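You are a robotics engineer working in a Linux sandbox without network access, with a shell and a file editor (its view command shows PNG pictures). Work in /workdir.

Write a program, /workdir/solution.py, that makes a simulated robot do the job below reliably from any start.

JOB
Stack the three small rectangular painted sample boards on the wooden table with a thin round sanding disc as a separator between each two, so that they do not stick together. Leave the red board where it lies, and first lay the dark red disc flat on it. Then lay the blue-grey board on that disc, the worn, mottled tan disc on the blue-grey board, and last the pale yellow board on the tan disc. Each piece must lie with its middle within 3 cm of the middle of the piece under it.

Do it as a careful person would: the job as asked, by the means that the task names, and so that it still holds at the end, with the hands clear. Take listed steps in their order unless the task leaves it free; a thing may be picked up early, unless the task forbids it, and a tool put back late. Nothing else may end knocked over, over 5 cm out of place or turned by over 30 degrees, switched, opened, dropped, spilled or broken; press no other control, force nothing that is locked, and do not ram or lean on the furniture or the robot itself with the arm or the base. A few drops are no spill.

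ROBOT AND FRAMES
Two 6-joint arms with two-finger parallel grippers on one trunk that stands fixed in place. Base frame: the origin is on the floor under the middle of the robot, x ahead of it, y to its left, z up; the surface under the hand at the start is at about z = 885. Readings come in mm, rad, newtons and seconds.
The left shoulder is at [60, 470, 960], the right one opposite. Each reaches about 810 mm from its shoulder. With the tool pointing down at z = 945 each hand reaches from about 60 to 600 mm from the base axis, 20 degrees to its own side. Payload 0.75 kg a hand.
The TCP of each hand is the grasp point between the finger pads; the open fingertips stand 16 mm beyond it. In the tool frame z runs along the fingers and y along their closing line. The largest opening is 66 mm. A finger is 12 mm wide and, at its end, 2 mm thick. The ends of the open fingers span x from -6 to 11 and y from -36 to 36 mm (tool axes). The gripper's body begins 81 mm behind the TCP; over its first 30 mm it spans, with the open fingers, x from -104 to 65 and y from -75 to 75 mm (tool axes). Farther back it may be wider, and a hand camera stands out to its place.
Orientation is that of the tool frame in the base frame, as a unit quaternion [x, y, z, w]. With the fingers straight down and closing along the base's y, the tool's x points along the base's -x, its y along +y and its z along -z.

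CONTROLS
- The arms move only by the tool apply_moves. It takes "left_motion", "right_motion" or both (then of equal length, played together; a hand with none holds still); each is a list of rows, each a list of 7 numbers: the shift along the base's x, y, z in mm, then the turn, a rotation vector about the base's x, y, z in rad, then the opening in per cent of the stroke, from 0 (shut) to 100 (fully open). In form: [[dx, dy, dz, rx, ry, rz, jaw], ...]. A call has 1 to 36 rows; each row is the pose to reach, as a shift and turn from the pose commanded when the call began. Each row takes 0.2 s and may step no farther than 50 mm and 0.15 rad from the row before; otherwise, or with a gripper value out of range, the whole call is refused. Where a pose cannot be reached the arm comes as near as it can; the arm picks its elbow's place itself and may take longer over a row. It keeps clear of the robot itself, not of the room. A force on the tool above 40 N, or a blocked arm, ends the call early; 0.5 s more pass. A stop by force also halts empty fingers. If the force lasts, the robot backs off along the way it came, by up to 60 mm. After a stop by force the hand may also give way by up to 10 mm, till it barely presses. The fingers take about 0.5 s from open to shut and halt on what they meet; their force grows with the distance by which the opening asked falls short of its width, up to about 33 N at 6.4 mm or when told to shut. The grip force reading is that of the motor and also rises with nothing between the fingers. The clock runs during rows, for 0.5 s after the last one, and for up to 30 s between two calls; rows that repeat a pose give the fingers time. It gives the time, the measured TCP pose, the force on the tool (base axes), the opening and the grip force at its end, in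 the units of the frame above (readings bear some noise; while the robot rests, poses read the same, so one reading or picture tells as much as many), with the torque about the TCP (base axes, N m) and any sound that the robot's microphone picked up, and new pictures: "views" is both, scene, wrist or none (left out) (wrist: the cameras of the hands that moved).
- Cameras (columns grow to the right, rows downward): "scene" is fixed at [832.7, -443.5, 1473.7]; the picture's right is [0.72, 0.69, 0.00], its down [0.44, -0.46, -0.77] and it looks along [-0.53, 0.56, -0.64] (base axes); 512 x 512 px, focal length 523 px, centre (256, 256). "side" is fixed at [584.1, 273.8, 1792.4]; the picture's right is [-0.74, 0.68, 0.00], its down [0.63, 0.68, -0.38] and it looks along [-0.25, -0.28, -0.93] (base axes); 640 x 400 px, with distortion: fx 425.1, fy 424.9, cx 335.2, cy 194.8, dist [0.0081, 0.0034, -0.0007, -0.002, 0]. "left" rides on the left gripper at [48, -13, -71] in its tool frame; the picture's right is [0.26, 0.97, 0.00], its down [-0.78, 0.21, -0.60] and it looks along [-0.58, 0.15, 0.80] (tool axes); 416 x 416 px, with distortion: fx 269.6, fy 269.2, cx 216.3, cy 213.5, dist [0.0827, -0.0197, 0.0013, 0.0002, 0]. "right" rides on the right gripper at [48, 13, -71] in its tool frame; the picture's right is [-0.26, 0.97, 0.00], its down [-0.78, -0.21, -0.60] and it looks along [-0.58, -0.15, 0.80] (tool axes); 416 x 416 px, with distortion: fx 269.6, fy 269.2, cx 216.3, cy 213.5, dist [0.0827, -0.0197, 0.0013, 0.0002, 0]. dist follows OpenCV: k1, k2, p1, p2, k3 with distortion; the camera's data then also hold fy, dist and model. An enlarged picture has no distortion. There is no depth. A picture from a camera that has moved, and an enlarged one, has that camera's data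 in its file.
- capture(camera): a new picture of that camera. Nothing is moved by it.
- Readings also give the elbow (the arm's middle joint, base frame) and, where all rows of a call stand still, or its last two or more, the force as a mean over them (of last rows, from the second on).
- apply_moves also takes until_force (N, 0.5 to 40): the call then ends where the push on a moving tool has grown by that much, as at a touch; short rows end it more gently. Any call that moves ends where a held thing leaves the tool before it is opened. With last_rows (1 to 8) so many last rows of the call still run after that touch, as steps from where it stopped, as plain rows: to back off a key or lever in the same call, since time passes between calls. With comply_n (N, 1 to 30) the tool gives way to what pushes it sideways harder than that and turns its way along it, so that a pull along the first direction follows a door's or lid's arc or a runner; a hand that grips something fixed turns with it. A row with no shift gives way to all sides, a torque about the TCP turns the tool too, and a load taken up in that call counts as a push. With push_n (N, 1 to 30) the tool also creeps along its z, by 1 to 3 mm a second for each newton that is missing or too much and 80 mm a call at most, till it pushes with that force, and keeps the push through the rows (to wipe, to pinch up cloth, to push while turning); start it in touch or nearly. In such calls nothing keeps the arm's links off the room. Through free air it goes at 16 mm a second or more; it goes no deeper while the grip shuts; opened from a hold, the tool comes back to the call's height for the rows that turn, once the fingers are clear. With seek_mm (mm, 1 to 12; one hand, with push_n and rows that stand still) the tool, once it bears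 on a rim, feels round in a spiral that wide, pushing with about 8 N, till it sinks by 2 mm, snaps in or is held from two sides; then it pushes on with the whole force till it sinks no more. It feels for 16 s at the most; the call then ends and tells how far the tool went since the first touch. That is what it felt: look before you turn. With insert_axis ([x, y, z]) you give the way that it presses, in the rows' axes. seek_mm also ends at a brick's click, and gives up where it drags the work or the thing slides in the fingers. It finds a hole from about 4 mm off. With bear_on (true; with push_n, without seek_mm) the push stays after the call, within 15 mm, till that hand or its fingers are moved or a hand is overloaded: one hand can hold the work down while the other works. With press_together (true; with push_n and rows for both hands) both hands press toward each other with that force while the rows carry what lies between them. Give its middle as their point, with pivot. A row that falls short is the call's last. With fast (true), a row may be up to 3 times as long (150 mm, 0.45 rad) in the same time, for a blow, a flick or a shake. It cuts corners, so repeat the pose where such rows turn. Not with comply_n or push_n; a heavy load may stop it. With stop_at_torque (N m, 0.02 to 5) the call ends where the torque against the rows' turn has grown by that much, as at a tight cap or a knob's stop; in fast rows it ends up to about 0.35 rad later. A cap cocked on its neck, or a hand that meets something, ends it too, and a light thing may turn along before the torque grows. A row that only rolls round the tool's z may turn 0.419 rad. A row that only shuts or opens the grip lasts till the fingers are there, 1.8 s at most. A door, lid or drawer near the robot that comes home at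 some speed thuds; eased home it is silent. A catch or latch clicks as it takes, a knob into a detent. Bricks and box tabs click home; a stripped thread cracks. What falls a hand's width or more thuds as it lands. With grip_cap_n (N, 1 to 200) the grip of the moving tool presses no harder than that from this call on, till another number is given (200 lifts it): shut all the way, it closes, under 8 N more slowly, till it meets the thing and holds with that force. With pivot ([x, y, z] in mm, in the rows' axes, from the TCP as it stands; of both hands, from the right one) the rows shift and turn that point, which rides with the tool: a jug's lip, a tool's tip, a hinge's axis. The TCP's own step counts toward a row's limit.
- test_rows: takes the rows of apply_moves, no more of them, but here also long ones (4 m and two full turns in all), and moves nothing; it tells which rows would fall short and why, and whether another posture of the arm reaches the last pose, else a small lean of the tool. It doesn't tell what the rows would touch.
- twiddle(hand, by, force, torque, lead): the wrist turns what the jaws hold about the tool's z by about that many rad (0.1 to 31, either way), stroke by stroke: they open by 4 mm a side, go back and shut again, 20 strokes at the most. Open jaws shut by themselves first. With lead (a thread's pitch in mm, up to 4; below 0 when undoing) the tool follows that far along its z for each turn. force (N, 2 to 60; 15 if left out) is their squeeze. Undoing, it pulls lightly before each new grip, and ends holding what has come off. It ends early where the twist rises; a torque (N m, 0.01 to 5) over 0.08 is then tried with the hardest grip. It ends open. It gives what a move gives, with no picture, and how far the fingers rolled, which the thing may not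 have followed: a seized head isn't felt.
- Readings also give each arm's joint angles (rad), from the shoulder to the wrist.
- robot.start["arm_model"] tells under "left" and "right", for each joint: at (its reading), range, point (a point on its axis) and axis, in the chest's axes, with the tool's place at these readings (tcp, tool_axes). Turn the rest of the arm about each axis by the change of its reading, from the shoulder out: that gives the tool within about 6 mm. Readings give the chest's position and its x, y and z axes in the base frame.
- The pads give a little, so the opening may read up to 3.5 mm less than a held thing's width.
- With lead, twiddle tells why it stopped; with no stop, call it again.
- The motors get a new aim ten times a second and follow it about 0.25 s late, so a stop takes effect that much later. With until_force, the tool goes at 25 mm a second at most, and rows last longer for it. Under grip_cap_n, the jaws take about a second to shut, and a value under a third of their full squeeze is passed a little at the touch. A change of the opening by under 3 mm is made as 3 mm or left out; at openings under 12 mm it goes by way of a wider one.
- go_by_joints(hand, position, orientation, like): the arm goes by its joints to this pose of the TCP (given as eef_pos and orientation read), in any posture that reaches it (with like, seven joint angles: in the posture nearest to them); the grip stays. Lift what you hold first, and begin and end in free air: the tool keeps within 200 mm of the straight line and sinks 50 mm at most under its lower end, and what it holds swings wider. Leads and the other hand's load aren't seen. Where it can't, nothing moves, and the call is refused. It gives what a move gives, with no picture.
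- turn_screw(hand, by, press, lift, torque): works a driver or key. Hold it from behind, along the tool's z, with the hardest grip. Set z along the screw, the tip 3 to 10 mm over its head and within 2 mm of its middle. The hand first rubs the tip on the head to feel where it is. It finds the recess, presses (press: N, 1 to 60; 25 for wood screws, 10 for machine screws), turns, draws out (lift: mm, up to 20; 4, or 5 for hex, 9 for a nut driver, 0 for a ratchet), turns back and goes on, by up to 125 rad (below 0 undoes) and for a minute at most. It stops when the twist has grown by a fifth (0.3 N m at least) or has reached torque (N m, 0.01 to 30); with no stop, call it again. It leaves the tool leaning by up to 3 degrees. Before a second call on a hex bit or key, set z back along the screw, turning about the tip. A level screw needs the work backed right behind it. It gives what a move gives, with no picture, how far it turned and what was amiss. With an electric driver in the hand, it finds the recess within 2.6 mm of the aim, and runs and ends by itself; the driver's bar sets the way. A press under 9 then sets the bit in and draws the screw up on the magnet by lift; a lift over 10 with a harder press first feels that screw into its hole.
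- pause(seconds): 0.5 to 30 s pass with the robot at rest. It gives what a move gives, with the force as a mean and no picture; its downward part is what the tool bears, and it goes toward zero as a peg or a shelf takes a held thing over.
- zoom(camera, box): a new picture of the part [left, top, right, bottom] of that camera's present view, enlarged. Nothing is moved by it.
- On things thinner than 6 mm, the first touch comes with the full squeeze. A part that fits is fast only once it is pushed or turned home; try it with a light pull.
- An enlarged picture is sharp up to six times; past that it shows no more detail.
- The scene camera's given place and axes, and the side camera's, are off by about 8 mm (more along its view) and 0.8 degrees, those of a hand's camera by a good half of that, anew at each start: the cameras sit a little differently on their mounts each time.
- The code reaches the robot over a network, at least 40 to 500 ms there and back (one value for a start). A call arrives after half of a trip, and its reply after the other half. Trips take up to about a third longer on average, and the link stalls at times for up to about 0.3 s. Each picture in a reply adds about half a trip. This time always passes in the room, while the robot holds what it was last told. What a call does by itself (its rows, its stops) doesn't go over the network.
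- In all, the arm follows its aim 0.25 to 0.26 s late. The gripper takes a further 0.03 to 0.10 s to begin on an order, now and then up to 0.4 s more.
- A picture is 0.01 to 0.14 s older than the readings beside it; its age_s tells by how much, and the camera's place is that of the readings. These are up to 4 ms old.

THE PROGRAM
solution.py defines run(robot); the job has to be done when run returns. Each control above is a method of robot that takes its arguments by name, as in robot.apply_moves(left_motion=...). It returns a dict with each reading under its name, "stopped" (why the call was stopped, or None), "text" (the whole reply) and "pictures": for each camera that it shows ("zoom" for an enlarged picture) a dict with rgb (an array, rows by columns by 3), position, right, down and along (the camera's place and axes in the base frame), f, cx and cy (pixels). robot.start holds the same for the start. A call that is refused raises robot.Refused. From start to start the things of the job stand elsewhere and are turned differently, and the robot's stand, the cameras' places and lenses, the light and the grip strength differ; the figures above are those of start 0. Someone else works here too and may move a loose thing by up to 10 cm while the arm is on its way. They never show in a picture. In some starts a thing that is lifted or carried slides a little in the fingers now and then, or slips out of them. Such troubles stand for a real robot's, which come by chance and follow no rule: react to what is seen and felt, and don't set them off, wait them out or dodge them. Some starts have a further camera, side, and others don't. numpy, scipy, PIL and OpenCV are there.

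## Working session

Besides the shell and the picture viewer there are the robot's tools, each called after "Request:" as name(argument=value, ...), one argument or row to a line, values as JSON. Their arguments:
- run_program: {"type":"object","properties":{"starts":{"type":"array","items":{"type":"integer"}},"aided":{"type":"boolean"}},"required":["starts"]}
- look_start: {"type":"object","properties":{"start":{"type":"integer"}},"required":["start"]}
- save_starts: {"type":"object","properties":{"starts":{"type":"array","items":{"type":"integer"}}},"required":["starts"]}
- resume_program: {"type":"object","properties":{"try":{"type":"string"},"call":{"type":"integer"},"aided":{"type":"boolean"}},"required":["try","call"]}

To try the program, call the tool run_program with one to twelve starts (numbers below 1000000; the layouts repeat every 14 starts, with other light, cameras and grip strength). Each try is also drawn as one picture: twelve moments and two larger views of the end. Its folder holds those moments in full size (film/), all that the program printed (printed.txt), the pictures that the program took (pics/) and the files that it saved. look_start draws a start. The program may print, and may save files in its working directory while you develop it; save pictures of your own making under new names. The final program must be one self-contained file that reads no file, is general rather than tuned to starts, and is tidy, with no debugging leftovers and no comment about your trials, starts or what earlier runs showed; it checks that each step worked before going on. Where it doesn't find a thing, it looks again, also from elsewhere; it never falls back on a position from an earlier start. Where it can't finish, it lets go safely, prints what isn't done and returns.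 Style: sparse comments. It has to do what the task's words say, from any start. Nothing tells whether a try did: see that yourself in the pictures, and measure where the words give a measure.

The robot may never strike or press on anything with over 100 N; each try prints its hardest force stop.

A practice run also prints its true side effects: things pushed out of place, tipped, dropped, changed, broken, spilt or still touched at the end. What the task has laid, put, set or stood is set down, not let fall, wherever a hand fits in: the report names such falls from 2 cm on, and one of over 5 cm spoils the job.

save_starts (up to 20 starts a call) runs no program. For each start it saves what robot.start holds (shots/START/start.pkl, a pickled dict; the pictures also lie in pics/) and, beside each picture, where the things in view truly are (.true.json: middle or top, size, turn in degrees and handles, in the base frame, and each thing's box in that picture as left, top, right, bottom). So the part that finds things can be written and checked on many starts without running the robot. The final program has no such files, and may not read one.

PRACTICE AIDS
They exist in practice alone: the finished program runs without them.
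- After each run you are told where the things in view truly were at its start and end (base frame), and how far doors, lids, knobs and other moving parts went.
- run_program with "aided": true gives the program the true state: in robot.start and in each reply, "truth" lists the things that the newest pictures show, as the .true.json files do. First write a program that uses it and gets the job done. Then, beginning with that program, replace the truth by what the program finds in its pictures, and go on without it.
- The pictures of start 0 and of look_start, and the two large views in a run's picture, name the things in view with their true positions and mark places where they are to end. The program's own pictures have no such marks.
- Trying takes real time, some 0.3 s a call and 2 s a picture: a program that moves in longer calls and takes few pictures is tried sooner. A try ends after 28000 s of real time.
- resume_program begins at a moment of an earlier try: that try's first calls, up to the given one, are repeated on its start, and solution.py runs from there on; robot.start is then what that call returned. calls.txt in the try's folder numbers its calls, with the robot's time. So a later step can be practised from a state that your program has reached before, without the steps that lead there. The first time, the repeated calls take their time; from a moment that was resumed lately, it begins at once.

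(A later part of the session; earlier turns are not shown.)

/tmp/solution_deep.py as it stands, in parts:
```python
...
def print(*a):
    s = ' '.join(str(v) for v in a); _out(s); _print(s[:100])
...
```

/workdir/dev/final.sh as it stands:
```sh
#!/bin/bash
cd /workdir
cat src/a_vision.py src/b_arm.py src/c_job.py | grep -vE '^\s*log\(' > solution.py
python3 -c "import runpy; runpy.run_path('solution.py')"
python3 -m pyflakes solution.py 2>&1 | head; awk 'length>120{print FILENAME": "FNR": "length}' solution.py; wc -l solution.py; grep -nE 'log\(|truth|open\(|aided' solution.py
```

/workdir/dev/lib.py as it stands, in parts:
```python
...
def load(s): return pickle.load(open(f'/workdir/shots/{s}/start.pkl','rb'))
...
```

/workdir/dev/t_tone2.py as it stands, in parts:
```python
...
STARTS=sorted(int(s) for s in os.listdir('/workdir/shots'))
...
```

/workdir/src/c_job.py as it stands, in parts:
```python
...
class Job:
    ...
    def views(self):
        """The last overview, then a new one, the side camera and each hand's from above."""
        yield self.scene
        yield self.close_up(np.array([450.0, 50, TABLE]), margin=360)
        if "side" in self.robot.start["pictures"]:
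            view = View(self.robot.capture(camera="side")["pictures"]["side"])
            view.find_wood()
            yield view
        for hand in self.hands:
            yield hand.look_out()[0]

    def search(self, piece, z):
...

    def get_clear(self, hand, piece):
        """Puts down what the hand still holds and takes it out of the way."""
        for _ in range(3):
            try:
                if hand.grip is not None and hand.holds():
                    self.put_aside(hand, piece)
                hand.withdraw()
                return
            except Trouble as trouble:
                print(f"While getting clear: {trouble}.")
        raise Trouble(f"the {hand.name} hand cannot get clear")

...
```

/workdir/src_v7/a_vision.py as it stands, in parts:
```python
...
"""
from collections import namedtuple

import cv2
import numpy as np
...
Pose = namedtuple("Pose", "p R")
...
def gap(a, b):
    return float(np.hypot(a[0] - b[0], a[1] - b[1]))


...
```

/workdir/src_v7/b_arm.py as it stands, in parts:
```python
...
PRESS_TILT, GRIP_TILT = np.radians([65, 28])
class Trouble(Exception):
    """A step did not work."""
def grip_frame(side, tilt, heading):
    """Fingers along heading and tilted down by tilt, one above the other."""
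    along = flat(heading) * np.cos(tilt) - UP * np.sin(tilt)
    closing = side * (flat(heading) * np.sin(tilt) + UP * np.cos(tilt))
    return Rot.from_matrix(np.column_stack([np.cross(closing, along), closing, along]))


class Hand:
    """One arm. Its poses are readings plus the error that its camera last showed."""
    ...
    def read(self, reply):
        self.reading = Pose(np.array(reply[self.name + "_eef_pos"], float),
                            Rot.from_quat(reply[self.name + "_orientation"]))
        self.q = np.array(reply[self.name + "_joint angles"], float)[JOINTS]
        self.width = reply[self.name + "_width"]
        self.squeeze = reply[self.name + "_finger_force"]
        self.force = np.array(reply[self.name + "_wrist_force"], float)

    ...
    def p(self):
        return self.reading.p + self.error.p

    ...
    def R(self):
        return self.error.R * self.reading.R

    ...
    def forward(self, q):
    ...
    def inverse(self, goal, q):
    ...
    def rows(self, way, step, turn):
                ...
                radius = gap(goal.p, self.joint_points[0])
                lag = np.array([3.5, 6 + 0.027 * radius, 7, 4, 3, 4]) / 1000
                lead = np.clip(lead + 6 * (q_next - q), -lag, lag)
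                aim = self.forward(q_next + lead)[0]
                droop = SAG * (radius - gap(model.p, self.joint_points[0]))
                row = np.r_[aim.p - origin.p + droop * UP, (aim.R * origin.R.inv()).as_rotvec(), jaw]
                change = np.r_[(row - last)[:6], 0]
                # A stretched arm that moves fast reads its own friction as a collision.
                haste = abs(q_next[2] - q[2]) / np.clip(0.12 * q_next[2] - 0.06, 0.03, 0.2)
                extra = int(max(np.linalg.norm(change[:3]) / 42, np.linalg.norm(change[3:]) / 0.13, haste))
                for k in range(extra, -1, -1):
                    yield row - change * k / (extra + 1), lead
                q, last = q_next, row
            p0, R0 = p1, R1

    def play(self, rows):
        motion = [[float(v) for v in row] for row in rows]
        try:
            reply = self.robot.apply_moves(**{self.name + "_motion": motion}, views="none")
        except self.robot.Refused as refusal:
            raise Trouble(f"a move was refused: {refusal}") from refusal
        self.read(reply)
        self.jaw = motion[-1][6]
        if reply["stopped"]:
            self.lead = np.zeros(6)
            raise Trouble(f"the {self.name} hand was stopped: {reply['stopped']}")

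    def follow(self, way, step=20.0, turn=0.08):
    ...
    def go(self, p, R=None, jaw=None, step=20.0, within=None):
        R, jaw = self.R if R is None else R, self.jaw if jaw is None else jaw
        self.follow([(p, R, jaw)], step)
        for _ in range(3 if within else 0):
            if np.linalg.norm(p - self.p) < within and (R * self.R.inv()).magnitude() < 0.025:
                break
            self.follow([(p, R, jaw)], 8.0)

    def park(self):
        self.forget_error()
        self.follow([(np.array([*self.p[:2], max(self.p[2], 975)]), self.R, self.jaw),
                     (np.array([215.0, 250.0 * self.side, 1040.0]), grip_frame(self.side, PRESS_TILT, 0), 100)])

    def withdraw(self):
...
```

Request:
run_program(
  starts=[823108,830109,837110,844111,851112,858113,865114,872115,879116,886117,893118,900119],
)

```text
start 823108: the program ran to its end; ended at 385 s after 225 calls; force stops 0; side effects: none; picture: runs/068_start823108/film.png
truly, at the start (base frame, mm): new sanding disc middle [445.0, 236.0, 886.0], turned -121.0 degrees; brick sample board middle [484.0, 69.0, 888.0], turned 103.0 degrees; slate sample board middle [603.0, 208.0, 888.0], turned 90.0 degrees; used sanding disc middle [440.0, -120.0, 886.0], turned 90.0 degrees; straw sample board middle [595.0, -184.0, 888.0], turned 90.0 degrees
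truly, at the end (base frame, mm): new sanding disc middle [490.0, 68.0, 892.0], turned -116.0 degrees; brick sample board middle [484.0, 69.0, 888.0], turned 103.0 degrees; slate sample board middle [491.0, 69.0, 896.0], turned 94.0 degrees; used sanding disc middle [484.0, 70.0, 900.0], turned 121.0 degrees; straw sample board middle [488.0, 74.0, 904.0], turned 126.0 degrees
The dark red disc lies 6 mm from the middle of the red board.
The blue-grey board lies 1 mm from the middle of the dark red disc.
The tan disc lies 7 mm from the middle of the blue-grey board.
The pale yellow board lies 6 mm from the middle of the tan disc.

start 830109: the program ran to its end; ended at 286 s after 207 calls; force stops 0; side effects: none; picture: runs/068_start830109/film.png
truly, at the start (base frame, mm): new sanding disc middle [382.0, 261.0, 886.0], turned -171.0 degrees; brick sample board middle [439.0, 50.0, 888.0], turned -75.0 degrees; slate sample board middle [562.0, 259.0, 888.0], turned 90.0 degrees; used sanding disc middle [390.0, -120.0, 886.0], turned 90.0 degrees; straw sample board middle [521.0, -71.0, 888.0], turned 90.0 degrees
truly, at the end (base frame, mm): new sanding disc middle [443.0, 52.0, 892.0], turned -171.0 degrees; brick sample board middle [439.0, 50.0, 888.0], turned -75.0 degrees; slate sample board middle [445.0, 49.0, 896.0], turned 90.0 degrees; used sanding disc middle [446.0, 47.0, 900.0], turned 106.0 degrees; straw sample board middle [448.0, 49.0, 904.0], turned 100.0 degrees
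The dark red disc lies 3 mm from the middle of the red board.
The blue-grey board lies 4 mm from the middle of the dark red disc.
The tan disc lies 3 mm from the middle of the blue-grey board.
The pale yellow board lies 2 mm from the middle of the tan disc.

start 837110: the program ran to its end; ended at 290 s after 210 calls; force stops 0; side effects: none; picture: runs/068_start837110/film.png
truly, at the start (base frame, mm): new sanding disc middle [412.0, 225.0, 886.0], turned 83.0 degrees; brick sample board middle [447.0, 43.0, 888.0], turned -11.0 degrees; slate sample board middle [574.0, 234.0, 888.0], turned 90.0 degrees; used sanding disc middle [390.0, -120.0, 886.0], turned 90.0 degrees; straw sample board middle [543.0, -92.0, 888.0], turned 90.0 degrees
truly, at the end (base frame, mm): new sanding disc middle [447.0, 42.0, 892.0], turned 82.0 degrees; brick sample board middle [447.0, 43.0, 888.0], turned -10.0 degrees; slate sample board middle [452.0, 38.0, 896.0], turned 91.0 degrees; used sanding disc middle [455.0, 39.0, 900.0], turned 108.0 degrees; straw sample board middle [455.0, 39.0, 904.0], turned 101.0 degrees
The dark red disc lies 1 mm from the middle of the red board.
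The blue-grey board lies 5 mm from the middle of the dark red disc.
The tan disc lies 3 mm from the middle of the blue-grey board.
The pale yellow board lies 1 mm from the middle of the tan disc.

start 844111: the program ran to its end; ended at 277 s after 177 calls; force stops 0; side effects: none; picture: runs/068_start844111/film.png
truly, at the start (base frame, mm): new sanding disc middle [446.0, 183.0, 886.0], turned -27.0 degrees; brick sample board middle [485.0, 34.0, 888.0], turned -104.0 degrees; slate sample board middle [630.0, 149.0, 888.0], turned 90.0 degrees; used sanding disc middle [440.0, -170.0, 886.0], turned 90.0 degrees; straw sample board middle [574.0, -194.0, 888.0], turned 90.0 degrees
truly, at the end (base frame, mm): new sanding disc middle [483.0, 31.0, 892.0], turned -27.0 degrees; brick sample board middle [485.0, 34.0, 888.0], turned -104.0 degrees; slate sample board middle [482.0, 30.0, 896.0], turned 91.0 degrees; used sanding disc middle [485.0, 32.0, 900.0], turned 104.0 degrees; straw sample board middle [488.0, 33.0, 904.0], turned 102.0 degrees
The dark red disc lies 3 mm from the middle of the red board.
The blue-grey board lies 2 mm from the middle of the dark red disc.
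The tan disc lies 5 mm from the middle of the blue-grey board.
The pale yellow board lies 2 mm from the middle of the tan disc.

start 851112: the program ran to its end; ended at 278 s after 209 calls; force stops 0; side effects: none; picture: runs/068_start851112/film.png
truly, at the start (base frame, mm): new sanding disc middle [380.0, 327.0, 886.0], turned -104.0 degrees; brick sample board middle [415.0, 81.0, 888.0], turned -160.0 degrees; slate sample board middle [533.0, 290.0, 888.0], turned 90.0 degrees; used sanding disc middle [390.0, -70.0, 886.0], turned 90.0 degrees; straw sample board middle [540.0, -115.0, 888.0], turned 90.0 degrees
truly, at the end (base frame, mm): new sanding disc middle [421.0, 79.0, 892.0], turned -100.0 degrees; brick sample board middle [415.0, 81.0, 888.0], turned -160.0 degrees; slate sample board middle [420.0, 81.0, 896.0], turned 91.0 degrees; used sanding disc middle [418.0, 82.0, 900.0], turned 114.0 degrees; straw sample board middle [424.0, 83.0, 904.0], turned 115.0 degrees
While at the pale yellow board: the pale yellow board does not overhang enough.
The dark red disc lies 7 mm from the middle of the red board.
The blue-grey board lies 3 mm from the middle of the dark red disc.
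The tan disc lies 2 mm from the middle of the blue-grey board.
The pale yellow board lies 6 mm from the middle of the tan disc.

start 858113: the program ran to its end; ended at 366 s after 228 calls; force stops 0; side effects: none; picture: runs/068_start858113/film.png
truly, at the start (base frame, mm): new sanding disc middle [390.0, 111.0, 886.0], turned 76.0 degrees; brick sample board middle [431.0, -59.0, 888.0], turned 40.0 degrees; slate sample board middle [553.0, 130.0, 888.0], turned 90.0 degrees; used sanding disc middle [390.0, -220.0, 886.0], turned 90.0 degrees; straw sample board middle [576.0, -250.0, 888.0], turned 90.0 degrees
truly, at the end (base frame, mm): new sanding disc middle [426.0, -58.0, 892.0], turned 51.0 degrees; brick sample board middle [431.0, -59.0, 888.0], turned 40.0 degrees; slate sample board middle [426.0, -61.0, 896.0], turned 76.0 degrees; used sanding disc middle [428.0, -61.0, 900.0], turned 91.0 degrees; straw sample board middle [430.0, -61.0, 904.0], turned 88.0 degrees
While at the blue-grey board: the blue-grey board does not overhang enough.
The dark red disc lies 6 mm from the middle of the red board.
The blue-grey board lies 4 mm from the middle of the dark red disc.
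The tan disc lies 3 mm from the middle of the blue-grey board.
The pale yellow board lies 2 mm from the middle of the tan disc.

start 865114: the program ran to its end; ended at 264 s after 188 calls; force stops 0; side effects: none; picture: runs/068_start865114/film.png
truly, at the start (base frame, mm): new sanding disc middle [406.0, 240.0, 886.0], turned 97.0 degrees; brick sample board middle [429.0, 38.0, 888.0], turned -81.0 degrees; slate sample board middle [554.0, 212.0, 888.0], turned 90.0 degrees; used sanding disc middle [390.0, -120.0, 886.0], turned 90.0 degrees; straw sample board middle [574.0, -146.0, 888.0], turned 90.0 degrees
truly, at the end (base frame, mm): new sanding disc middle [432.0, 40.0, 892.0], turned 99.0 degrees; brick sample board middle [429.0, 38.0, 888.0], turned -81.0 degrees; slate sample board middle [432.0, 39.0, 896.0], turned 90.0 degrees; used sanding disc middle [428.0, 38.0, 900.0], turned 102.0 degrees; straw sample board middle [432.0, 36.0, 904.0], turned 102.0 degrees
The dark red disc lies 1 mm from the middle of the red board.
The blue-grey board lies 1 mm from the middle of the dark red disc.
The tan disc lies 3 mm from the middle of the blue-grey board.
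The pale yellow board lies 3 mm from the middle of the tan disc.

start 872115: the program ran to its end; ended at 7 s after 2 calls; force stops 1, the hardest at 40 N; side effects: none; picture: runs/068_start872115/film.png
truly, at the start (base frame, mm): new sanding disc middle [369.0, 310.0, 886.0], turned 15.0 degrees; brick sample board middle [420.0, 105.0, 888.0], turned -102.0 degrees; slate sample board middle [526.0, 343.0, 888.0], turned 90.0 degrees; used sanding disc middle [390.0, -20.0, 886.0], turned 90.0 degrees; straw sample board middle [530.0, -7.0, 888.0], turned 90.0 degrees
truly, at the end (base frame, mm): new sanding disc middle [369.0, 310.0, 886.0], turned 15.0 degrees; brick sample board middle [420.0, 105.0, 888.0], turned -102.0 degrees; slate sample board middle [526.0, 343.0, 888.0], turned 90.0 degrees; used sanding disc middle [390.0, -20.0, 886.0], turned 90.0 degrees; straw sample board middle [530.0, -7.0, 888.0], turned 90.0 degrees
Stopped: the right hand was stopped: stopped in row 5 (right hand): the force on the tool passed its limit at 40 N (the readings are from after the stop); the commanded pose is now the measured one. Not stacked: dark red disc, blue-grey board, tan disc, pale yellow board.

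start 879116: the program ran to its end; ended at 294 s after 202 calls; force stops 0; side effects: none; picture: runs/068_start879116/film.png
truly, at the start (base frame, mm): new sanding disc middle [383.0, 225.0, 886.0], turned 127.0 degrees; brick sample board middle [448.0, 45.0, 888.0], turned 110.0 degrees; slate sample board middle [557.0, 254.0, 888.0], turned 90.0 degrees; used sanding disc middle [390.0, -120.0, 886.0], turned 90.0 degrees; straw sample board middle [554.0, -136.0, 888.0], turned 90.0 degrees
truly, at the end (base frame, mm): new sanding disc middle [451.0, 41.0, 892.0], turned 133.0 degrees; brick sample board middle [448.0, 45.0, 888.0], turned 110.0 degrees; slate sample board middle [450.0, 42.0, 896.0], turned 92.0 degrees; used sanding disc middle [444.0, 44.0, 900.0], turned 101.0 degrees; straw sample board middle [449.0, 46.0, 904.0], turned 102.0 degrees
The dark red disc lies 6 mm from the middle of the red board.
The blue-grey board lies 2 mm from the middle of the dark red disc.
The tan disc lies 7 mm from the middle of the blue-grey board.
The pale yellow board lies 6 mm from the middle of the tan disc.

start 886117: the program ran to its end; ended at 309 s after 210 calls; force stops 0; side effects: none; picture: runs/068_start886117/film.png
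truly, at the start (base frame, mm): new sanding disc middle [425.0, 206.0, 886.0], turned -76.0 degrees; brick sample board middle [489.0, 42.0, 888.0], turned 62.0 degrees; slate sample board middle [625.0, 167.0, 888.0], turned 90.0 degrees; used sanding disc middle [440.0, -120.0, 886.0], turned 90.0 degrees; straw sample board middle [599.0, -175.0, 888.0], turned 90.0 degrees
truly, at the end (base frame, mm): new sanding disc middle [495.0, 45.0, 892.0], turned -79.0 degrees; brick sample board middle [490.0, 42.0, 888.0], turned 62.0 degrees; slate sample board middle [493.0, 44.0, 896.0], turned 89.0 degrees; used sanding disc middle [495.0, 43.0, 900.0], turned 120.0 degrees; straw sample board middle [497.0, 43.0, 904.0], turned 114.0 degrees
While at the blue-grey board: the blue-grey board does not overhang enough.
The dark red disc lies 7 mm from the middle of the red board.
The blue-grey board lies 2 mm from the middle of the dark red disc.
The tan disc lies 3 mm from the middle of the blue-grey board.
The pale yellow board lies 1 mm from the middle of the tan disc.

start 893118: the program ran to its end; ended at 309 s after 190 calls; force stops 0; side effects: none; picture: runs/068_start893118/film.png
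truly, at the start (base frame, mm): new sanding disc middle [392.0, 242.0, 886.0], turned -133.0 degrees; brick sample board middle [426.0, 36.0, 888.0], turned 105.0 degrees; slate sample board middle [572.0, 242.0, 888.0], turned 90.0 degrees; used sanding disc middle [390.0, -120.0, 886.0], turned 90.0 degrees; straw sample board middle [528.0, -91.0, 888.0], turned 90.0 degrees
truly, at the end (base frame, mm): new sanding disc middle [426.0, 35.0, 892.0], turned -133.0 degrees; brick sample board middle [426.0, 36.0, 888.0], turned 105.0 degrees; slate sample board middle [436.0, 35.0, 896.0], turned 93.0 degrees; used sanding disc middle [431.0, 37.0, 900.0], turned 100.0 degrees; straw sample board middle [430.0, 37.0, 904.0], turned 102.0 degrees
The dark red disc lies 1 mm from the middle of the red board.
The blue-grey board lies 11 mm from the middle of the dark red disc.
The tan disc lies 5 mm from the middle of the blue-grey board.
The pale yellow board lies 1 mm from the middle of the tan disc.

start 900119: the program ran to its end; ended at 280 s after 180 calls; force stops 0; side effects: none; picture: runs/068_start900119/film.png
truly, at the start (base frame, mm): new sanding disc middle [383.0, 120.0, 886.0], turned 96.0 degrees; brick sample board middle [428.0, -22.0, 888.0], turned 73.0 degrees; slate sample board middle [574.0, 112.0, 888.0], turned 90.0 degrees; used sanding disc middle [390.0, -220.0, 886.0], turned 90.0 degrees; straw sample board middle [517.0, -202.0, 888.0], turned 90.0 degrees
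truly, at the end (base frame, mm): new sanding disc middle [427.0, -20.0, 892.0], turned 96.0 degrees; brick sample board middle [428.0, -22.0, 888.0], turned 73.0 degrees; slate sample board middle [429.0, -20.0, 896.0], turned 89.0 degrees; used sanding disc middle [426.0, -20.0, 900.0], turned 92.0 degrees; straw sample board middle [425.0, -22.0, 904.0], turned 90.0 degrees
The dark red disc lies 3 mm from the middle of the red board.
The blue-grey board lies 2 mm from the middle of the dark red disc.
The tan disc lies 3 mm from the middle of the blue-grey board.
The pale yellow board lies 1 mm from the middle of the tan disc.
```

View /workdir/runs/068_start872115/film.png

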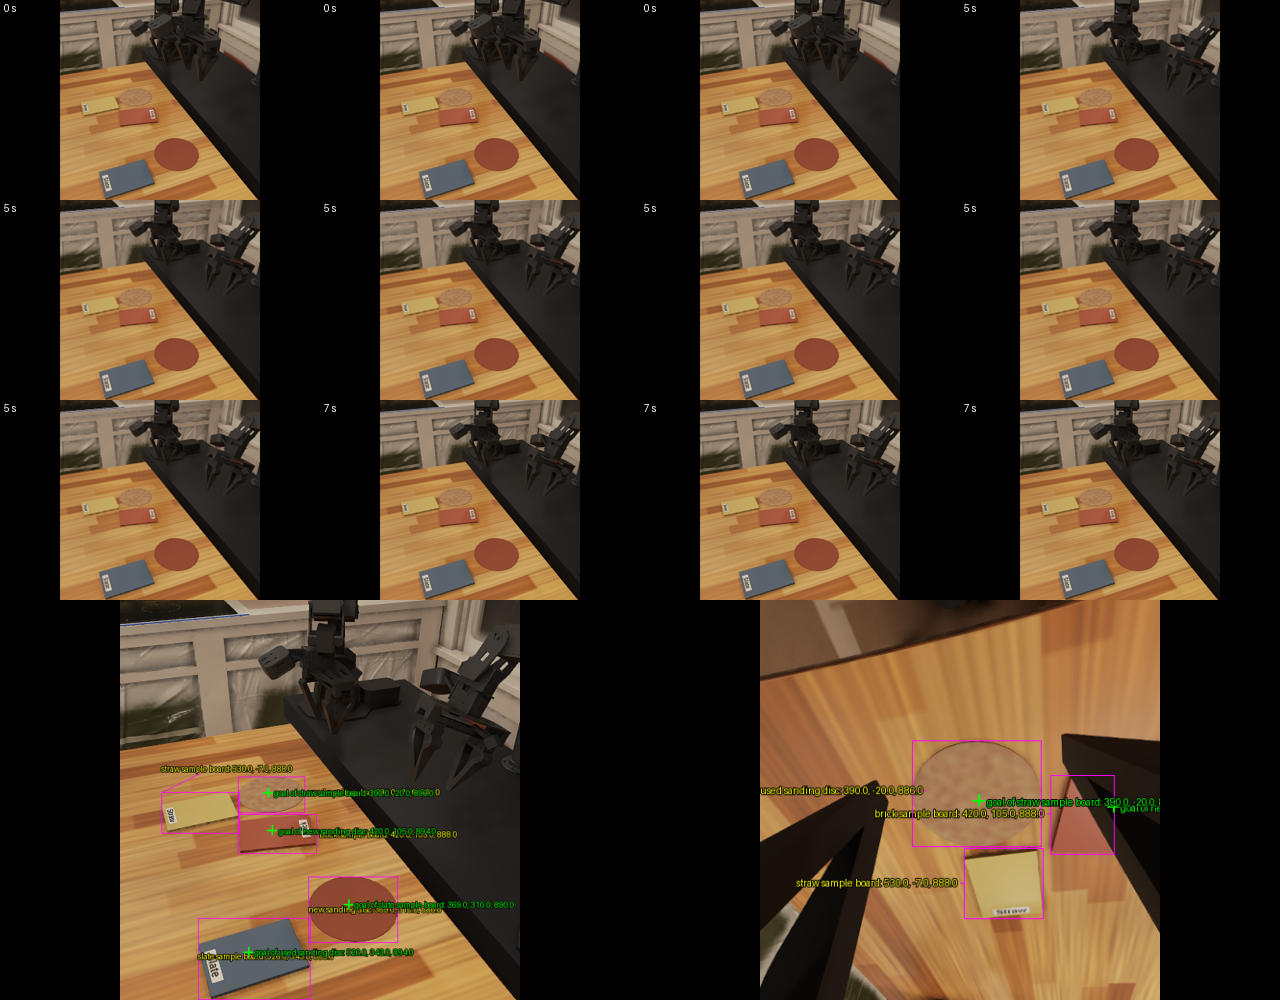

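```bash
cd /workdir; cut -c1-1500 runs/068_start872115/calls.txt
```

```text
1 5.0 s apply_moves
2 6.6 s apply_moves
```

Request:
save_starts(
  starts=[872115],
)

```text
shots/872115: start.pkl, pics/000_scene.true.json, pics/000_right.true.json, pics/000_left.true.json, pics/000_side.true.json
```

```bash
cd /workdir && cat > dev/t_park.py <<'P'
import sys
exec(open('/workdir/dev/t_tone2.py').read().split("def one"+"(s)")[0])
class Rb:
    class Refused(Exception): pass
rows=[]
for s in STARTS:
    r=Rb(); r.start=load(s)
    for n in ('left','right'):
        h=Hand(r,n); rows.append([s,h.side,*h.p,*h.q,gap(h.p,h.joint_points[0]),*h.force])
        if s==872115:
            print(n,h.p,h.q,h.force,gap(h.p,h.joint_points[0]))
            way=[(np.array([*h.p[:2], max(h.p[2], 975)]), h.R, h.jaw),(np.array([215.0, 250.0 * h.side, 1040.0]), grip_frame(h.side, PRESS_TILT, 0), 100)]
            q=h.q; o=h.forward(h.q)[0]
            for row,lead in h.rows(way,20,.08):
                q,_=h.inverse(Pose(o.p+row[:3],Rot.from_rotvec(row[3:6])*o.R),q); print('   ',row,q)
A=np.array(rows)
for side in (1,-1):
    a=A[A[:,1]==side]; print(side,'min',a.min(0)[2:],'\n  med',np.median(a,0)[2:],'\n  max',a.max(0)[2:])
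    print(a[np.argsort(a[:,7])[:6]])
P
python3 dev/t_park.py
```

```text
left [ 315.3  276.1 1129.1] [ 0.65 -0.1   1.45 -0.    1.8   0.65] [-0.5  0.3  0.2] 320.8297734313323
    [  0.   0.   0.   0.   0.   0. 100.] [ 0.65 -0.1   1.45 -0.    1.8   0.65]
    [ -7.14   0.25  -1.81   0.01  -0.03  -0.08 100.  ] [ 0.68 -0.13  1.49 -0.03  1.77  0.59]
    [-11.82  -0.95  -6.26   0.03  -0.04  -0.15 100.  ] [ 0.71 -0.15  1.53 -0.05  1.75  0.54]
    [-16.51  -2.16 -10.71   0.04  -0.06  -0.23 100.  ] [ 0.74 -0.16  1.56 -0.07  1.73  0.49]
    [-21.19  -3.37 -15.16   0.06  -0.08  -0.3  100.  ] [ 0.76 -0.18  1.59 -0.1   1.71  0.45]
    [-25.87  -4.59 -19.6    0.08  -0.09  -0.37 100.  ] [ 0.79 -0.19  1.62 -0.12  1.69  0.4 ]
    [-30.55  -5.81 -24.03   0.09  -0.11  -0.45 100.  ] [ 0.82 -0.21  1.66 -0.14  1.66  0.35]
    [-35.24  -7.04 -28.47   0.11  -0.12  -0.52 100.  ] [ 0.85 -0.22  1.69 -0.16  1.64  0.31]
    [-39.92  -8.27 -32.9    0.12  -0.14  -0.6  100.  ] [ 0.88 -0.24  1.72 -0.18  1.62  0.27]
    [-44.61  -9.5  -37.32   0.14  -0.16  -0.67 100.  ] [ 0.91 -0.26  1.75 -0.2   1.6   0.22]
    [-49.27 -10.68 -41.74   0.16  -0.17  -0.74 100.  ] [ 0.94 -0.27  1.79 -0.23  1.57  0.18]
    [-53.97 -11.92 -46.16   0.17  -0.19  -0.82 100.  ] [ 0.97 -0.29  1.82 -0.25  1.55  0.14]
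    [-58.66 -13.17 -50.57   0.19  -0.2   -0.89 100.  ] [ 1.   -0.3   1.85 -0.27  1.53  0.1 ]
    [-63.36 -14.43 -54.98   0.2   -0.22  -0.96 100.  ] [ 1.03 -0.32  1.88 -0.29  1.5   0.06]
    [-68.06 -15.68 -59.39   0.22  -0.24  -1.04 100.  ] [ 1.06 -0.33  1.91 -0.31  1.48  0.02]
    [-72.77 -16.94 -63.79   0.24  -0.25  -1.11 100.  ] [ 1.09 -0.35  1.95 -0.32  1.46 -0.01]
    [-77.47 -18.2  -68.19   0.25  -0.27  -1.18 100.  ] [ 1.12 -0.36  1.98 -0.34  1.43 -0.05]
    [-82.18 -19.47 -72.59   0.27  -0.29  -1.26 100.  ] [ 1.15 -0.37  2.01 -0.36  1.41 -0.09]
    [-86.9  -20.73 -76.98   0.28  -0.3   -1.33 100.  ] [ 1.18 -0.39  2.04 -0.38  1.39 -0.12]
    [-91.62 -22.   -81.36   0.3   -0.32  -1.41 100.  ] [ 1.2  -0.4   2.07 -0.4   1.36 -0.16]
    [-96.34 -23.27 -85.74   0.32  -0.33  -1.48 100.  ] [ 1.23 -0.41  2.1  -0.42  1.34 -0.2 ]
    [-101.07  -24.54  -90.12    0.33   -0.35   -1.55  100.  ] [ 1.26 -0.43  2.13 -0.43  1.32 -0.23]
right [ 290.1    1.3 1040.4] [1.12 0.72 0.54 0.   1.9  1.11] [-0.1  0.1  0.3] 524.4107057640987
    [  0.   0.   0.   0.   0.   0. 100.] [1.12 0.72 0.54 0.   1.9  1.11]
    [ -0.89  -2.22   1.24  -0.    -0.     0.01 100.  ] [ 1.12  0.7   0.57 -0.    1.89  1.1 ]
    [ -1.78  -4.44   2.49  -0.    -0.01   0.03 100.  ] [ 1.12  0.68  0.6  -0.01  1.87  1.09]
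    [ -2.68  -6.66   3.73  -0.    -0.01   0.04 100.  ] [ 1.12  0.66  0.63 -0.01  1.86  1.07]
    [ -3.57  -8.88   4.98  -0.    -0.02   0.05 100.  ] [ 1.12  0.64  0.66 -0.02  1.85  1.06]
    [ -4.46 -11.11   6.22  -0.    -0.02   0.07 100.  ] [ 1.12  0.63  0.68 -0.02  1.84  1.05]
    [ -5.35 -13.33   7.47  -0.    -0.03   0.08 100.  ] [ 1.13  0.61  0.71 -0.03  1.83  1.04]
    [ -6.23 -16.33   7.22  -0.01  -0.03   0.1  100.  ] [ 1.13  0.59  0.74 -0.03  1.82  1.02]
    [ -7.12 -19.33   6.96  -0.01  -0.03   0.12 100.  ] [ 1.13  0.57  0.77 -0.04  1.81  1.  ]
    [ -8.   -22.34   6.71  -0.02  -0.04   0.14 100.  ] [ 1.13  0.56  0.8  -0.04  1.79  0.98]
    [ -8.88 -25.34   6.46  -0.02  -0.04   0.15 100.  ] [ 1.13  0.54  0.83 -0.05  1.78  0.96]
    [-10.06 -29.35   6.12  -0.02  -0.05   0.18 100.  ] [ 1.13  0.52  0.87 -0.06  1.77  0.94]
    [-11.24 -33.36   5.78  -0.03  -0.05   0.2  100.  ] [ 1.13  0.5   0.9  -0.07  1.75  0.92]
    [-12.42 -37.37   5.44  -0.04  -0.06   0.23 100.  ] [ 1.14  0.48  0.93 -0.07  1.74  0.89]
    [-14.18 -43.38   4.94  -0.04  -0.07   0.26 100.  ] [ 1.14  0.45  0.98 -0.08  1.72  0.86]
    [-15.95 -49.39   4.43  -0.05  -0.08   0.3  100.  ] [ 1.14  0.42  1.03 -0.1   1.7   0.83]
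    [-17.72 -55.39   3.94  -0.06  -0.08   0.34 100.  ] [ 1.14  0.4   1.07 -0.11  1.69  0.79]
    [-19.48 -61.4    3.44  -0.07  -0.09   0.37 100.  ] [ 1.15  0.37  1.12 -0.12  1.67  0.76]
    [-23.01 -73.4    2.45  -0.08  -0.11   0.45 100.  ] [ 1.15  0.32  1.2  -0.14  1.64  0.7 ]
    [-26.54 -85.39   1.47  -0.1   -0.12   0.52 100.  ] [ 1.16  0.27  1.28 -0.16  1.61  0.63]
    [-30.07 -97.38   0.5   -0.12  -0.14   0.6  100.  ] [ 1.17  0.22  1.36 -0.19  1.58  0.57]
    [ -33.6  -109.37   -0.46   -0.13   -0.16    0.67  100.  ] [ 1.18  0.18  1.43 -0.21  1.55  0.51]
    [ -37.12 -121.35   -1.42   -0.15   -0.17    0.74  100.  ] [ 1.18  0.13  1.5  -0.23  1.52  0.45]
    [ -40.65 -133.32   -2.36   -0.16   -0.19    0.82  100.  ] [ 1.19  0.08  1.57 -0.25  1.49  0.39]
    [ -44.17 -145.29   -3.3    -0.18   -0.2     0.89  100.  ] [ 1.2   0.03  1.63 -0.28  1.47  0.33]
    [ -47.69 -157.26   -4.24   -0.2    -0.22    0.96  100.  ] [ 1.21 -0.01  1.7  -0.3   1.44  0.27]
    [ -51.22 -169.22   -5.16   -0.21   -0.24    1.04  100.  ] [ 1.21 -0.06  1.76 -0.32  1.42  0.21]
    [ -54.74 -181.18   -6.08   -0.23   -0.25    1.11  100.  ] [ 1.22 -0.11  1.82 -0.34  1.39  0.15]
    [ -58.26 -193.13   -6.99   -0.25   -0.27    1.18  100.  ] [ 1.23 -0.16  1.88 -0.36  1.37  0.09]
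    [ -61.78 -205.08   -7.89   -0.26   -0.28    1.26  100.  ] [ 1.24 -0.21  1.94 -0.37  1.35  0.03]
    [ -65.3  -217.02   -8.79   -0.28   -0.3     1.33  100.  ] [ 1.24 -0.26  2.   -0.39  1.33 -0.03]
    [ -68.81 -228.96   -9.67   -0.29   -0.32    1.4   100.  ] [ 1.25 -0.31  2.05 -0.41  1.31 -0.09]
    [ -72.33 -240.89  -10.55   -0.31   -0.33    1.48  100.  ] [ 1.26 -0.37  2.1  -0.42  1.3  -0.15]
    [ -75.85 -252.82  -11.42   -0.33   -0.35    1.55  100.  ] [ 1.26 -0.42  2.16 -0.44  1.29 -0.22]
1 min [ 259.9    61.   1040.4    -0.83   -0.16    0.9    -0.      1.54   -0.83  302.11   -2.     -2.     -1.3 ] 
  med [ 319.5   164.1  1066.7     0.88    0.15    1.37    0.      1.66    0.88  401.25   -0.1     0.      0.  ] 
  max [ 416.9   738.9  1157.4     1.07    0.5     1.67    0.      1.89    1.07  490.43    1.2     1.7     1.2 ]
[[600043.        1.      280.8      74.2    1100.4       1.06      0.39      0.9       0.        1.87      1.06    453.3       0.8      -1.2       1.  ]
 [600107.        1.      347.       72.4    1041.        0.95      0.5       0.91      0.        1.74      0.94    490.43      0.1      -1.1      -0.2 ]
 [600015.        1.      284.       61.     1076.4       1.07      0.42      0.93      0.        1.81      1.07    466.37      0.5      -1.1      -0.1 ]
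 [600023.        1.      279.       80.6    1098.        1.06      0.35      0.96      0.        1.84      1.06    446.76      0.6       0.4       0.  ]
 [600029.        1.      344.7      82.2    1040.4       0.94      0.46      0.99      0.        1.71      0.94    481.03      1.2      -0.8       1.  ]
 [600079.        1.      341.9      92.6    1041.2       0.93      0.41      1.05      0.        1.69      0.93    471.06     -0.1       0.        0.6 ]]
-1 min [ 262.6  -264.7  1040.2     0.54    0.02    0.54   -0.      1.54    0.54  354.68   -1.4    -1.7    -1.7 ] 
  med [ 292.5   -98.3  1042.9     0.95    0.31    1.13    0.      1.71    0.94  444.36   -0.1    -0.1     0.  ] 
  max [ 400.2     1.3  1131.      1.12    0.72    1.56    0.      1.9     1.11  524.41    1.7     1.4     1.4 ]
[[872115.       -1.      290.1       1.3    1040.4       1.12      0.72      0.54      0.        1.9       1.11    524.41     -0.1       0.1       0.3 ]
 [600053.       -1.      290.1      -2.1    1040.7       1.11      0.69      0.58      0.        1.88      1.11    521.42     -0.4      -0.1      -0.3 ]
 [600039.       -1.      289.9      -6.     1040.2       1.11      0.67      0.63      0.        1.86      1.11    517.79      0.2       1.2       0.5 ]
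 [600095.       -1.      289.8      -6.6    1040.6       1.11      0.66      0.64      0.        1.85      1.11    517.23     -0.2      -1.6       0.8 ]
 [600011.       -1.      289.8     -11.4    1040.5       1.11      0.63      0.69      0.        1.83      1.1     513.04      0.3      -0.6       0.8 ]
 [600081.       -1.      289.5     -15.1    1040.4       1.1       0.61      0.73      0.        1.81      1.1     509.51     -0.4       1.1      -0.4 ]]
```

```bash
cd /workdir && cat > dev/probe_park.py <<'P'

def log(*a, **k): pass
def run(robot):
    np.set_printoptions(precision=2, suppress=True)
    hand = Hand(robot, "right")
    Hand(robot, "left").park()
    play = hand.play
    for k in range(6):
        try:
            hand.park(); print("ok", hand.q[2]); break
        except Trouble as t:
            print(str(t)[:60], hand.q[2], hand.force)
P
cat src/a_vision.py src/b_arm.py dev/probe_park.py > solution.py
```

```text
(no output)
```

Request:
run_program(
  starts=[872115,600053,600039,600095],
  aided=true,
)

```text
start 872115: the program ran to its end; ended at 13 s after 3 calls; force stops 1, the hardest at 40 N; side effects: none; picture: runs/070_start872115/film.png
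truly, at the start (base frame, mm): new sanding disc middle [369.0, 310.0, 886.0], turned 15.0 degrees; brick sample board middle [420.0, 105.0, 888.0], turned -102.0 degrees; slate sample board middle [526.0, 343.0, 888.0], turned 90.0 degrees; used sanding disc middle [390.0, -20.0, 886.0], turned 90.0 degrees; straw sample board middle [530.0, -7.0, 888.0], turned 90.0 degrees
truly, at the end (base frame, mm): new sanding disc middle [369.0, 310.0, 886.0], turned 15.0 degrees; brick sample board middle [420.0, 105.0, 888.0], turned -102.0 degrees; slate sample board middle [526.0, 343.0, 888.0], turned 90.0 degrees; used sanding disc middle [390.0, -20.0, 886.0], turned 90.0 degrees; straw sample board middle [530.0, -7.0, 888.0], turned 90.0 degrees
the right hand was stopped: stopped in row 5 (right hand): t 0.597 [-13.3 -27.6 -12.4]
ok 2.117

start 600053: the program ran to its end; ended at 12 s after 2 calls; force stops 0; side effects: none; picture: runs/070_start600053/film.png
truly, at the start (base frame, mm): new sanding disc middle [369.0, 310.0, 886.0], turned 15.0 degrees; brick sample board middle [420.0, 105.0, 888.0], turned -102.0 degrees; slate sample board middle [526.0, 343.0, 888.0], turned 90.0 degrees; used sanding disc middle [390.0, -20.0, 886.0], turned 90.0 degrees; straw sample board middle [530.0, -7.0, 888.0], turned 90.0 degrees
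truly, at the end (base frame, mm): new sanding disc middle [369.0, 310.0, 886.0], turned 15.0 degrees; brick sample board middle [420.0, 105.0, 888.0], turned -102.0 degrees; slate sample board middle [526.0, 343.0, 888.0], turned 90.0 degrees; used sanding disc middle [390.0, -20.0, 886.0], turned 90.0 degrees; straw sample board middle [530.0, -7.0, 888.0], turned 90.0 degrees
ok 2.117

start 600039: the program ran to its end; ended at 12 s after 2 calls; force stops 0; side effects: none; picture: runs/070_start600039/film.png
truly, at the start (base frame, mm): new sanding disc middle [369.0, 310.0, 886.0], turned 15.0 degrees; brick sample board middle [420.0, 105.0, 888.0], turned -102.0 degrees; slate sample board middle [526.0, 343.0, 888.0], turned 90.0 degrees; used sanding disc middle [390.0, -20.0, 886.0], turned 90.0 degrees; straw sample board middle [530.0, -7.0, 888.0], turned 90.0 degrees
truly, at the end (base frame, mm): new sanding disc middle [369.0, 310.0, 886.0], turned 15.0 degrees; brick sample board middle [420.0, 105.0, 888.0], turned -102.0 degrees; slate sample board middle [526.0, 343.0, 888.0], turned 90.0 degrees; used sanding disc middle [390.0, -20.0, 886.0], turned 90.0 degrees; straw sample board middle [530.0, -7.0, 888.0], turned 90.0 degrees
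ok 2.11

start 600095: the program ran to its end; ended at 12 s after 2 calls; force stops 0; side effects: none; picture: runs/070_start600095/film.png
truly, at the start (base frame, mm): new sanding disc middle [369.0, 310.0, 886.0], turned 15.0 degrees; brick sample board middle [420.0, 105.0, 888.0], turned -102.0 degrees; slate sample board middle [526.0, 343.0, 888.0], turned 90.0 degrees; used sanding disc middle [390.0, -20.0, 886.0], turned 90.0 degrees; straw sample board middle [530.0, -7.0, 888.0], turned 90.0 degrees
truly, at the end (base frame, mm): new sanding disc middle [369.0, 310.0, 886.0], turned 15.0 degrees; brick sample board middle [420.0, 105.0, 888.0], turned -102.0 degrees; slate sample board middle [526.0, 343.0, 888.0], turned 90.0 degrees; used sanding disc middle [390.0, -20.0, 886.0], turned 90.0 degrees; straw sample board middle [530.0, -7.0, 888.0], turned 90.0 degrees
ok 2.114
```

```bash
cd /workdir && cat src/a_vision.py src/b_arm.py dev/probe_park.py | sed 's/np.clip(0.12 \* q_next\[2\] - 0.06, 0.03, 0.2)/np.clip(0.12 * q_next[2] - 0.06, 0.008, 0.2)/' > solution.py; grep -n "haste =" solution.py
```

```text
429:                haste = abs(q_next[2] - q[2]) / np.clip(0.12 * q_next[2] - 0.06, 0.008, 0.2)
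```

Request:
run_program(
  starts=[872115],
  aided=true,
)

```text
start 872115: the program ran to its end; ended at 13 s after 3 calls; force stops 1, the hardest at 40 N; side effects: none; picture: runs/071_start872115/film.png
truly, at the start (base frame, mm): new sanding disc middle [369.0, 310.0, 886.0], turned 15.0 degrees; brick sample board middle [420.0, 105.0, 888.0], turned -102.0 degrees; slate sample board middle [526.0, 343.0, 888.0], turned 90.0 degrees; used sanding disc middle [390.0, -20.0, 886.0], turned 90.0 degrees; straw sample board middle [530.0, -7.0, 888.0], turned 90.0 degrees
truly, at the end (base frame, mm): new sanding disc middle [369.0, 310.0, 886.0], turned 15.0 degrees; brick sample board middle [420.0, 105.0, 888.0], turned -102.0 degrees; slate sample board middle [526.0, 343.0, 888.0], turned 90.0 degrees; used sanding disc middle [390.0, -20.0, 886.0], turned 90.0 degrees; straw sample board middle [530.0, -7.0, 888.0], turned 90.0 degrees
the right hand was stopped: stopped in row 6 (right hand): t 0.59 [-12.  -25.3 -12.1]
ok 2.115
```

```bash
cd /workdir && cat > dev/probe_park2.py <<'P'

def log(*a, **k): pass
def run(robot):
    np.set_printoptions(precision=2, suppress=True)
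    hand = Hand(robot, "right")
    Hand(robot, "left").park()
    if MODE == 0:
        r = robot.go_by_joints(hand="right", position=[215.0, -250.0, 1040.0], orientation=[float(v) for v in grip_frame(-1, PRESS_TILT, 0).as_quat()], like=list(robot.start["right_joint angles"]))
        print(r["text"][:900]); return
    q = hand.q + np.array([0, 0, 1, 0, 0, 0]) * (0.8 - hand.q[2])
    a, b = hand.forward(hand.q)[0], hand.forward(q)[0]
    try:
        for k in (0.33, 0.66, 1):
            b = hand.forward(hand.q + np.array([0, 0, 0.09, 0, 0, 0]))[0]; a = hand.forward(hand.q)[0]
            hand.go(hand.p + b.p - a.p, b.R * a.R.inv() * hand.R); print(hand.p, hand.q, hand.force)
        hand.park(); print("ok")
    except Trouble as t:
        print(str(t)[:60], hand.q[2], hand.force)
P
cat src/a_vision.py src/b_arm.py dev/probe_park2.py > solution.py; echo "MODE=0" >> solution.py
```

```text
(no output)
```

Request:
run_program(
  starts=[872115],
  aided=true,
)

```text
start 872115: the program ran to its end; ended at 8 s after 2 calls; force stops 0; side effects: none; picture: runs/072_start872115/film.png
truly, at the start (base frame, mm): new sanding disc middle [369.0, 310.0, 886.0], turned 15.0 degrees; brick sample board middle [420.0, 105.0, 888.0], turned -102.0 degrees; slate sample board middle [526.0, 343.0, 888.0], turned 90.0 degrees; used sanding disc middle [390.0, -20.0, 886.0], turned 90.0 degrees; straw sample board middle [530.0, -7.0, 888.0], turned 90.0 degrees
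truly, at the end (base frame, mm): new sanding disc middle [369.0, 310.0, 886.0], turned 15.0 degrees; brick sample board middle [420.0, 105.0, 888.0], turned -102.0 degrees; slate sample board middle [526.0, 343.0, 888.0], turned 90.0 degrees; used sanding disc middle [390.0, -20.0, 886.0], turned 90.0 degrees; straw sample board middle [530.0, -7.0, 888.0], turned 90.0 degrees
clock: 7.5
left_eef_pos: [213.7, 250.7, 1037.6]
left_orientation: [0.697, 0.687, 0.15, 0.144]
left_wrist_force: [3.9, -9.8, 3.8]
left_torque: [0.26, 0.16, 0.16]
left_width: 66.0
left_finger_force: 0.1
left_joint angles: [1.253, -0.412, 0.0, 2.112, -0.412, 1.332, -0.257]
left_elbow: [40.0, 532.1, 1259.1]
right_eef_pos: [215.0, -248.4, 1034.5]
right_orientation: [-0.689, 0.694, -0.157, 0.141]
right_wrist_force: [4.9, 12.3, 6.1]
right_torque: [-0.3, 0.2, -0.15]
right_width: 66.0
right_finger_force: 0.0
right_joint angles: [1.26, -0.391, 0.0, 2.107, -0.424, 1.335, -0.222]
right_elbow: [42.0, -525.8, 1259.9]
chest position: [-0.1, -0.0, 960.0]
chest axes: [[1.0, 0.0, 0.0], [0.0, 1.0, 0.0], [0.0, 0.0, 1.0]]
```

```bash
cd /workdir && echo "MODE=1" >> solution.py
```

```text
(no output)
```

Request:
run_program(
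  starts=[872115],
  aided=true,
)

```text
start 872115: the program ran to its end; ended at 15 s after 5 calls; force stops 0; side effects: none; picture: runs/073_start872115/film.png
truly, at the start (base frame, mm): new sanding disc middle [369.0, 310.0, 886.0], turned 15.0 degrees; brick sample board middle [420.0, 105.0, 888.0], turned -102.0 degrees; slate sample board middle [526.0, 343.0, 888.0], turned 90.0 degrees; used sanding disc middle [390.0, -20.0, 886.0], turned 90.0 degrees; straw sample board middle [530.0, -7.0, 888.0], turned 90.0 degrees
truly, at the end (base frame, mm): new sanding disc middle [369.0, 310.0, 886.0], turned 15.0 degrees; brick sample board middle [420.0, 105.0, 888.0], turned -102.0 degrees; slate sample board middle [526.0, 343.0, 888.0], turned 90.0 degrees; used sanding disc middle [390.0, -20.0, 886.0], turned 90.0 degrees; straw sample board middle [530.0, -7.0, 888.0], turned 90.0 degrees
[ 285.4   -9.  1016.8] [1.11 0.71 0.63 0.   1.9  1.11] [-0.5 -2.7 -0.5]
[279.  -22.  987.7] [1.11 0.71 0.74 0.   1.89 1.11] [ 9.7 20.7  8.3]
[272.  -37.  962.4] [1.11 0.71 0.84 0.   1.89 1.11] [11.2 22.   5.5]
ok
```

```bash
cd /workdir && python3 - <<'P'
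def edit(f,*pairs):
    c=open(f).read()
    for a,b in pairs:
        assert c.count(a)==1,a
        c=c.replace(a,b)
    open(f,'w').write(c)
edit('src/a_vision.py',('from collections import namedtuple\n','from collections import namedtuple\nfrom contextlib import suppress\n'))
edit('src/b_arm.py',('''    def play(self, rows):
        motion = [[float(v) for v in row] for row in rows]
        try:
            reply = self.robot.apply_moves(**{self.name + "_motion": motion}, views="none")
        except self.robot.Refused as refusal:
            raise Trouble(f"a move was refused: {refusal}") from refusal
        self.read(reply)
        self.jaw = motion[-1][6]
        if reply["stopped"]:
            self.lead = np.zeros(6)
            raise Trouble(f"the {self.name} hand was stopped: {reply['stopped']}")
''','''    def move(self, control, **arguments):
        try:
            reply = control(**arguments)
        except self.robot.Refused as refusal:
            raise Trouble(f"a move was refused: {refusal}") from refusal
        self.read(reply)
        if reply["stopped"]:
            self.lead = np.zeros(6)
            raise Trouble(f"the {self.name} hand was stopped: {reply['stopped']}")

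    def play(self, rows):
        motion = [[float(v) for v in row] for row in rows]
        self.jaw = motion[-1][6]
        self.move(self.robot.apply_moves, views="none", **{self.name + "_motion": motion})
'''),('''        self.follow([(np.array([*self.p[:2], max(self.p[2], 975)]), self.R, self.jaw),
                     (np.array([215.0, 250.0 * self.side, 1040.0]), grip_frame(self.side, PRESS_TILT, 0), 100)])
''','''        p, R = np.array([215.0, 250.0 * self.side, 1040.0]), grip_frame(self.side, PRESS_TILT, 0)
        if self.q[2] < 0.8 and self.p[2] > 1000:
            # Rows would stop a nearly straight arm on its own friction.
            with suppress(Trouble):
                self.move(self.robot.go_by_joints, hand=self.name, position=p.tolist(),
                          orientation=R.as_quat().tolist(), like=np.insert(self.q, 2, 0).tolist())
        self.follow([(np.array([*self.p[:2], max(self.p[2], 975)]), self.R, self.jaw), (p, R, 100)])
'''))
edit('src/c_job.py',('''        for hand in self.hands:
            hand.park()
''','''        for hand in self.hands:
            self.get_clear(hand)
'''),('def get_clear(self, hand, piece):','def get_clear(self, hand, piece=None):'))
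P
dev/final.sh; grep -n "Trouble" solution.py | wc -l; sed -n '/    def get_clear/,/def choose_hand/p' solution.py
```

```text
python3.13: No module named pyflakes
1247 solution.py
16:# tone: log(R/G), log(B/G) and log brightness, less those of the wood
61:        log = np.log(cv2.GaussianBlur(self.rgb, (0, 0), 0.7) + 6)
27
    def get_clear(self, hand, piece=None):
        """Puts down what the hand still holds and takes it out of the way."""
        for _ in range(3):
            try:
                if hand.grip is not None and hand.holds():
                    self.put_aside(hand, piece)
                hand.withdraw()
                return
            except Trouble as trouble:
                print(f"While getting clear: {trouble}.")
        raise Trouble(f"the {hand.name} hand cannot get clear")

    def choose_hand(self, piece):
```

```bash
cd /workdir && cp -r src src_v8 && cp solution.py final_v8.py && cat > dev/t_park2.py <<'P'
exec(open('/workdir/dev/t_tone2.py').read().split("def one"+"(s)")[0])
class Rb:
    class Refused(Exception): pass
n=[]
for s in STARTS:
    r=Rb(); r.start=load(s)
    for name in ('left','right'):
        h=Hand(r,name)
        try: n.append(len(list(h.rows([(np.array([215.0, 250.0 * h.side, 1040.0]), grip_frame(h.side, PRESS_TILT, 0), 100)],20,.08))))
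        except Trouble as t: print(s,name,t)
print(len(n),min(n),max(n))
P
python3 dev/t_park2.py; python3 -c "L=[901500+8009*k for k in range(11)];print(L,[x%14 for x in L])"
```

```text
270 21 33
[901500, 909509, 917518, 925527, 933536, 941545, 949554, 957563, 965572, 973581, 981590] [12, 13, 0, 1, 2, 3, 4, 5, 6, 7, 8]
```

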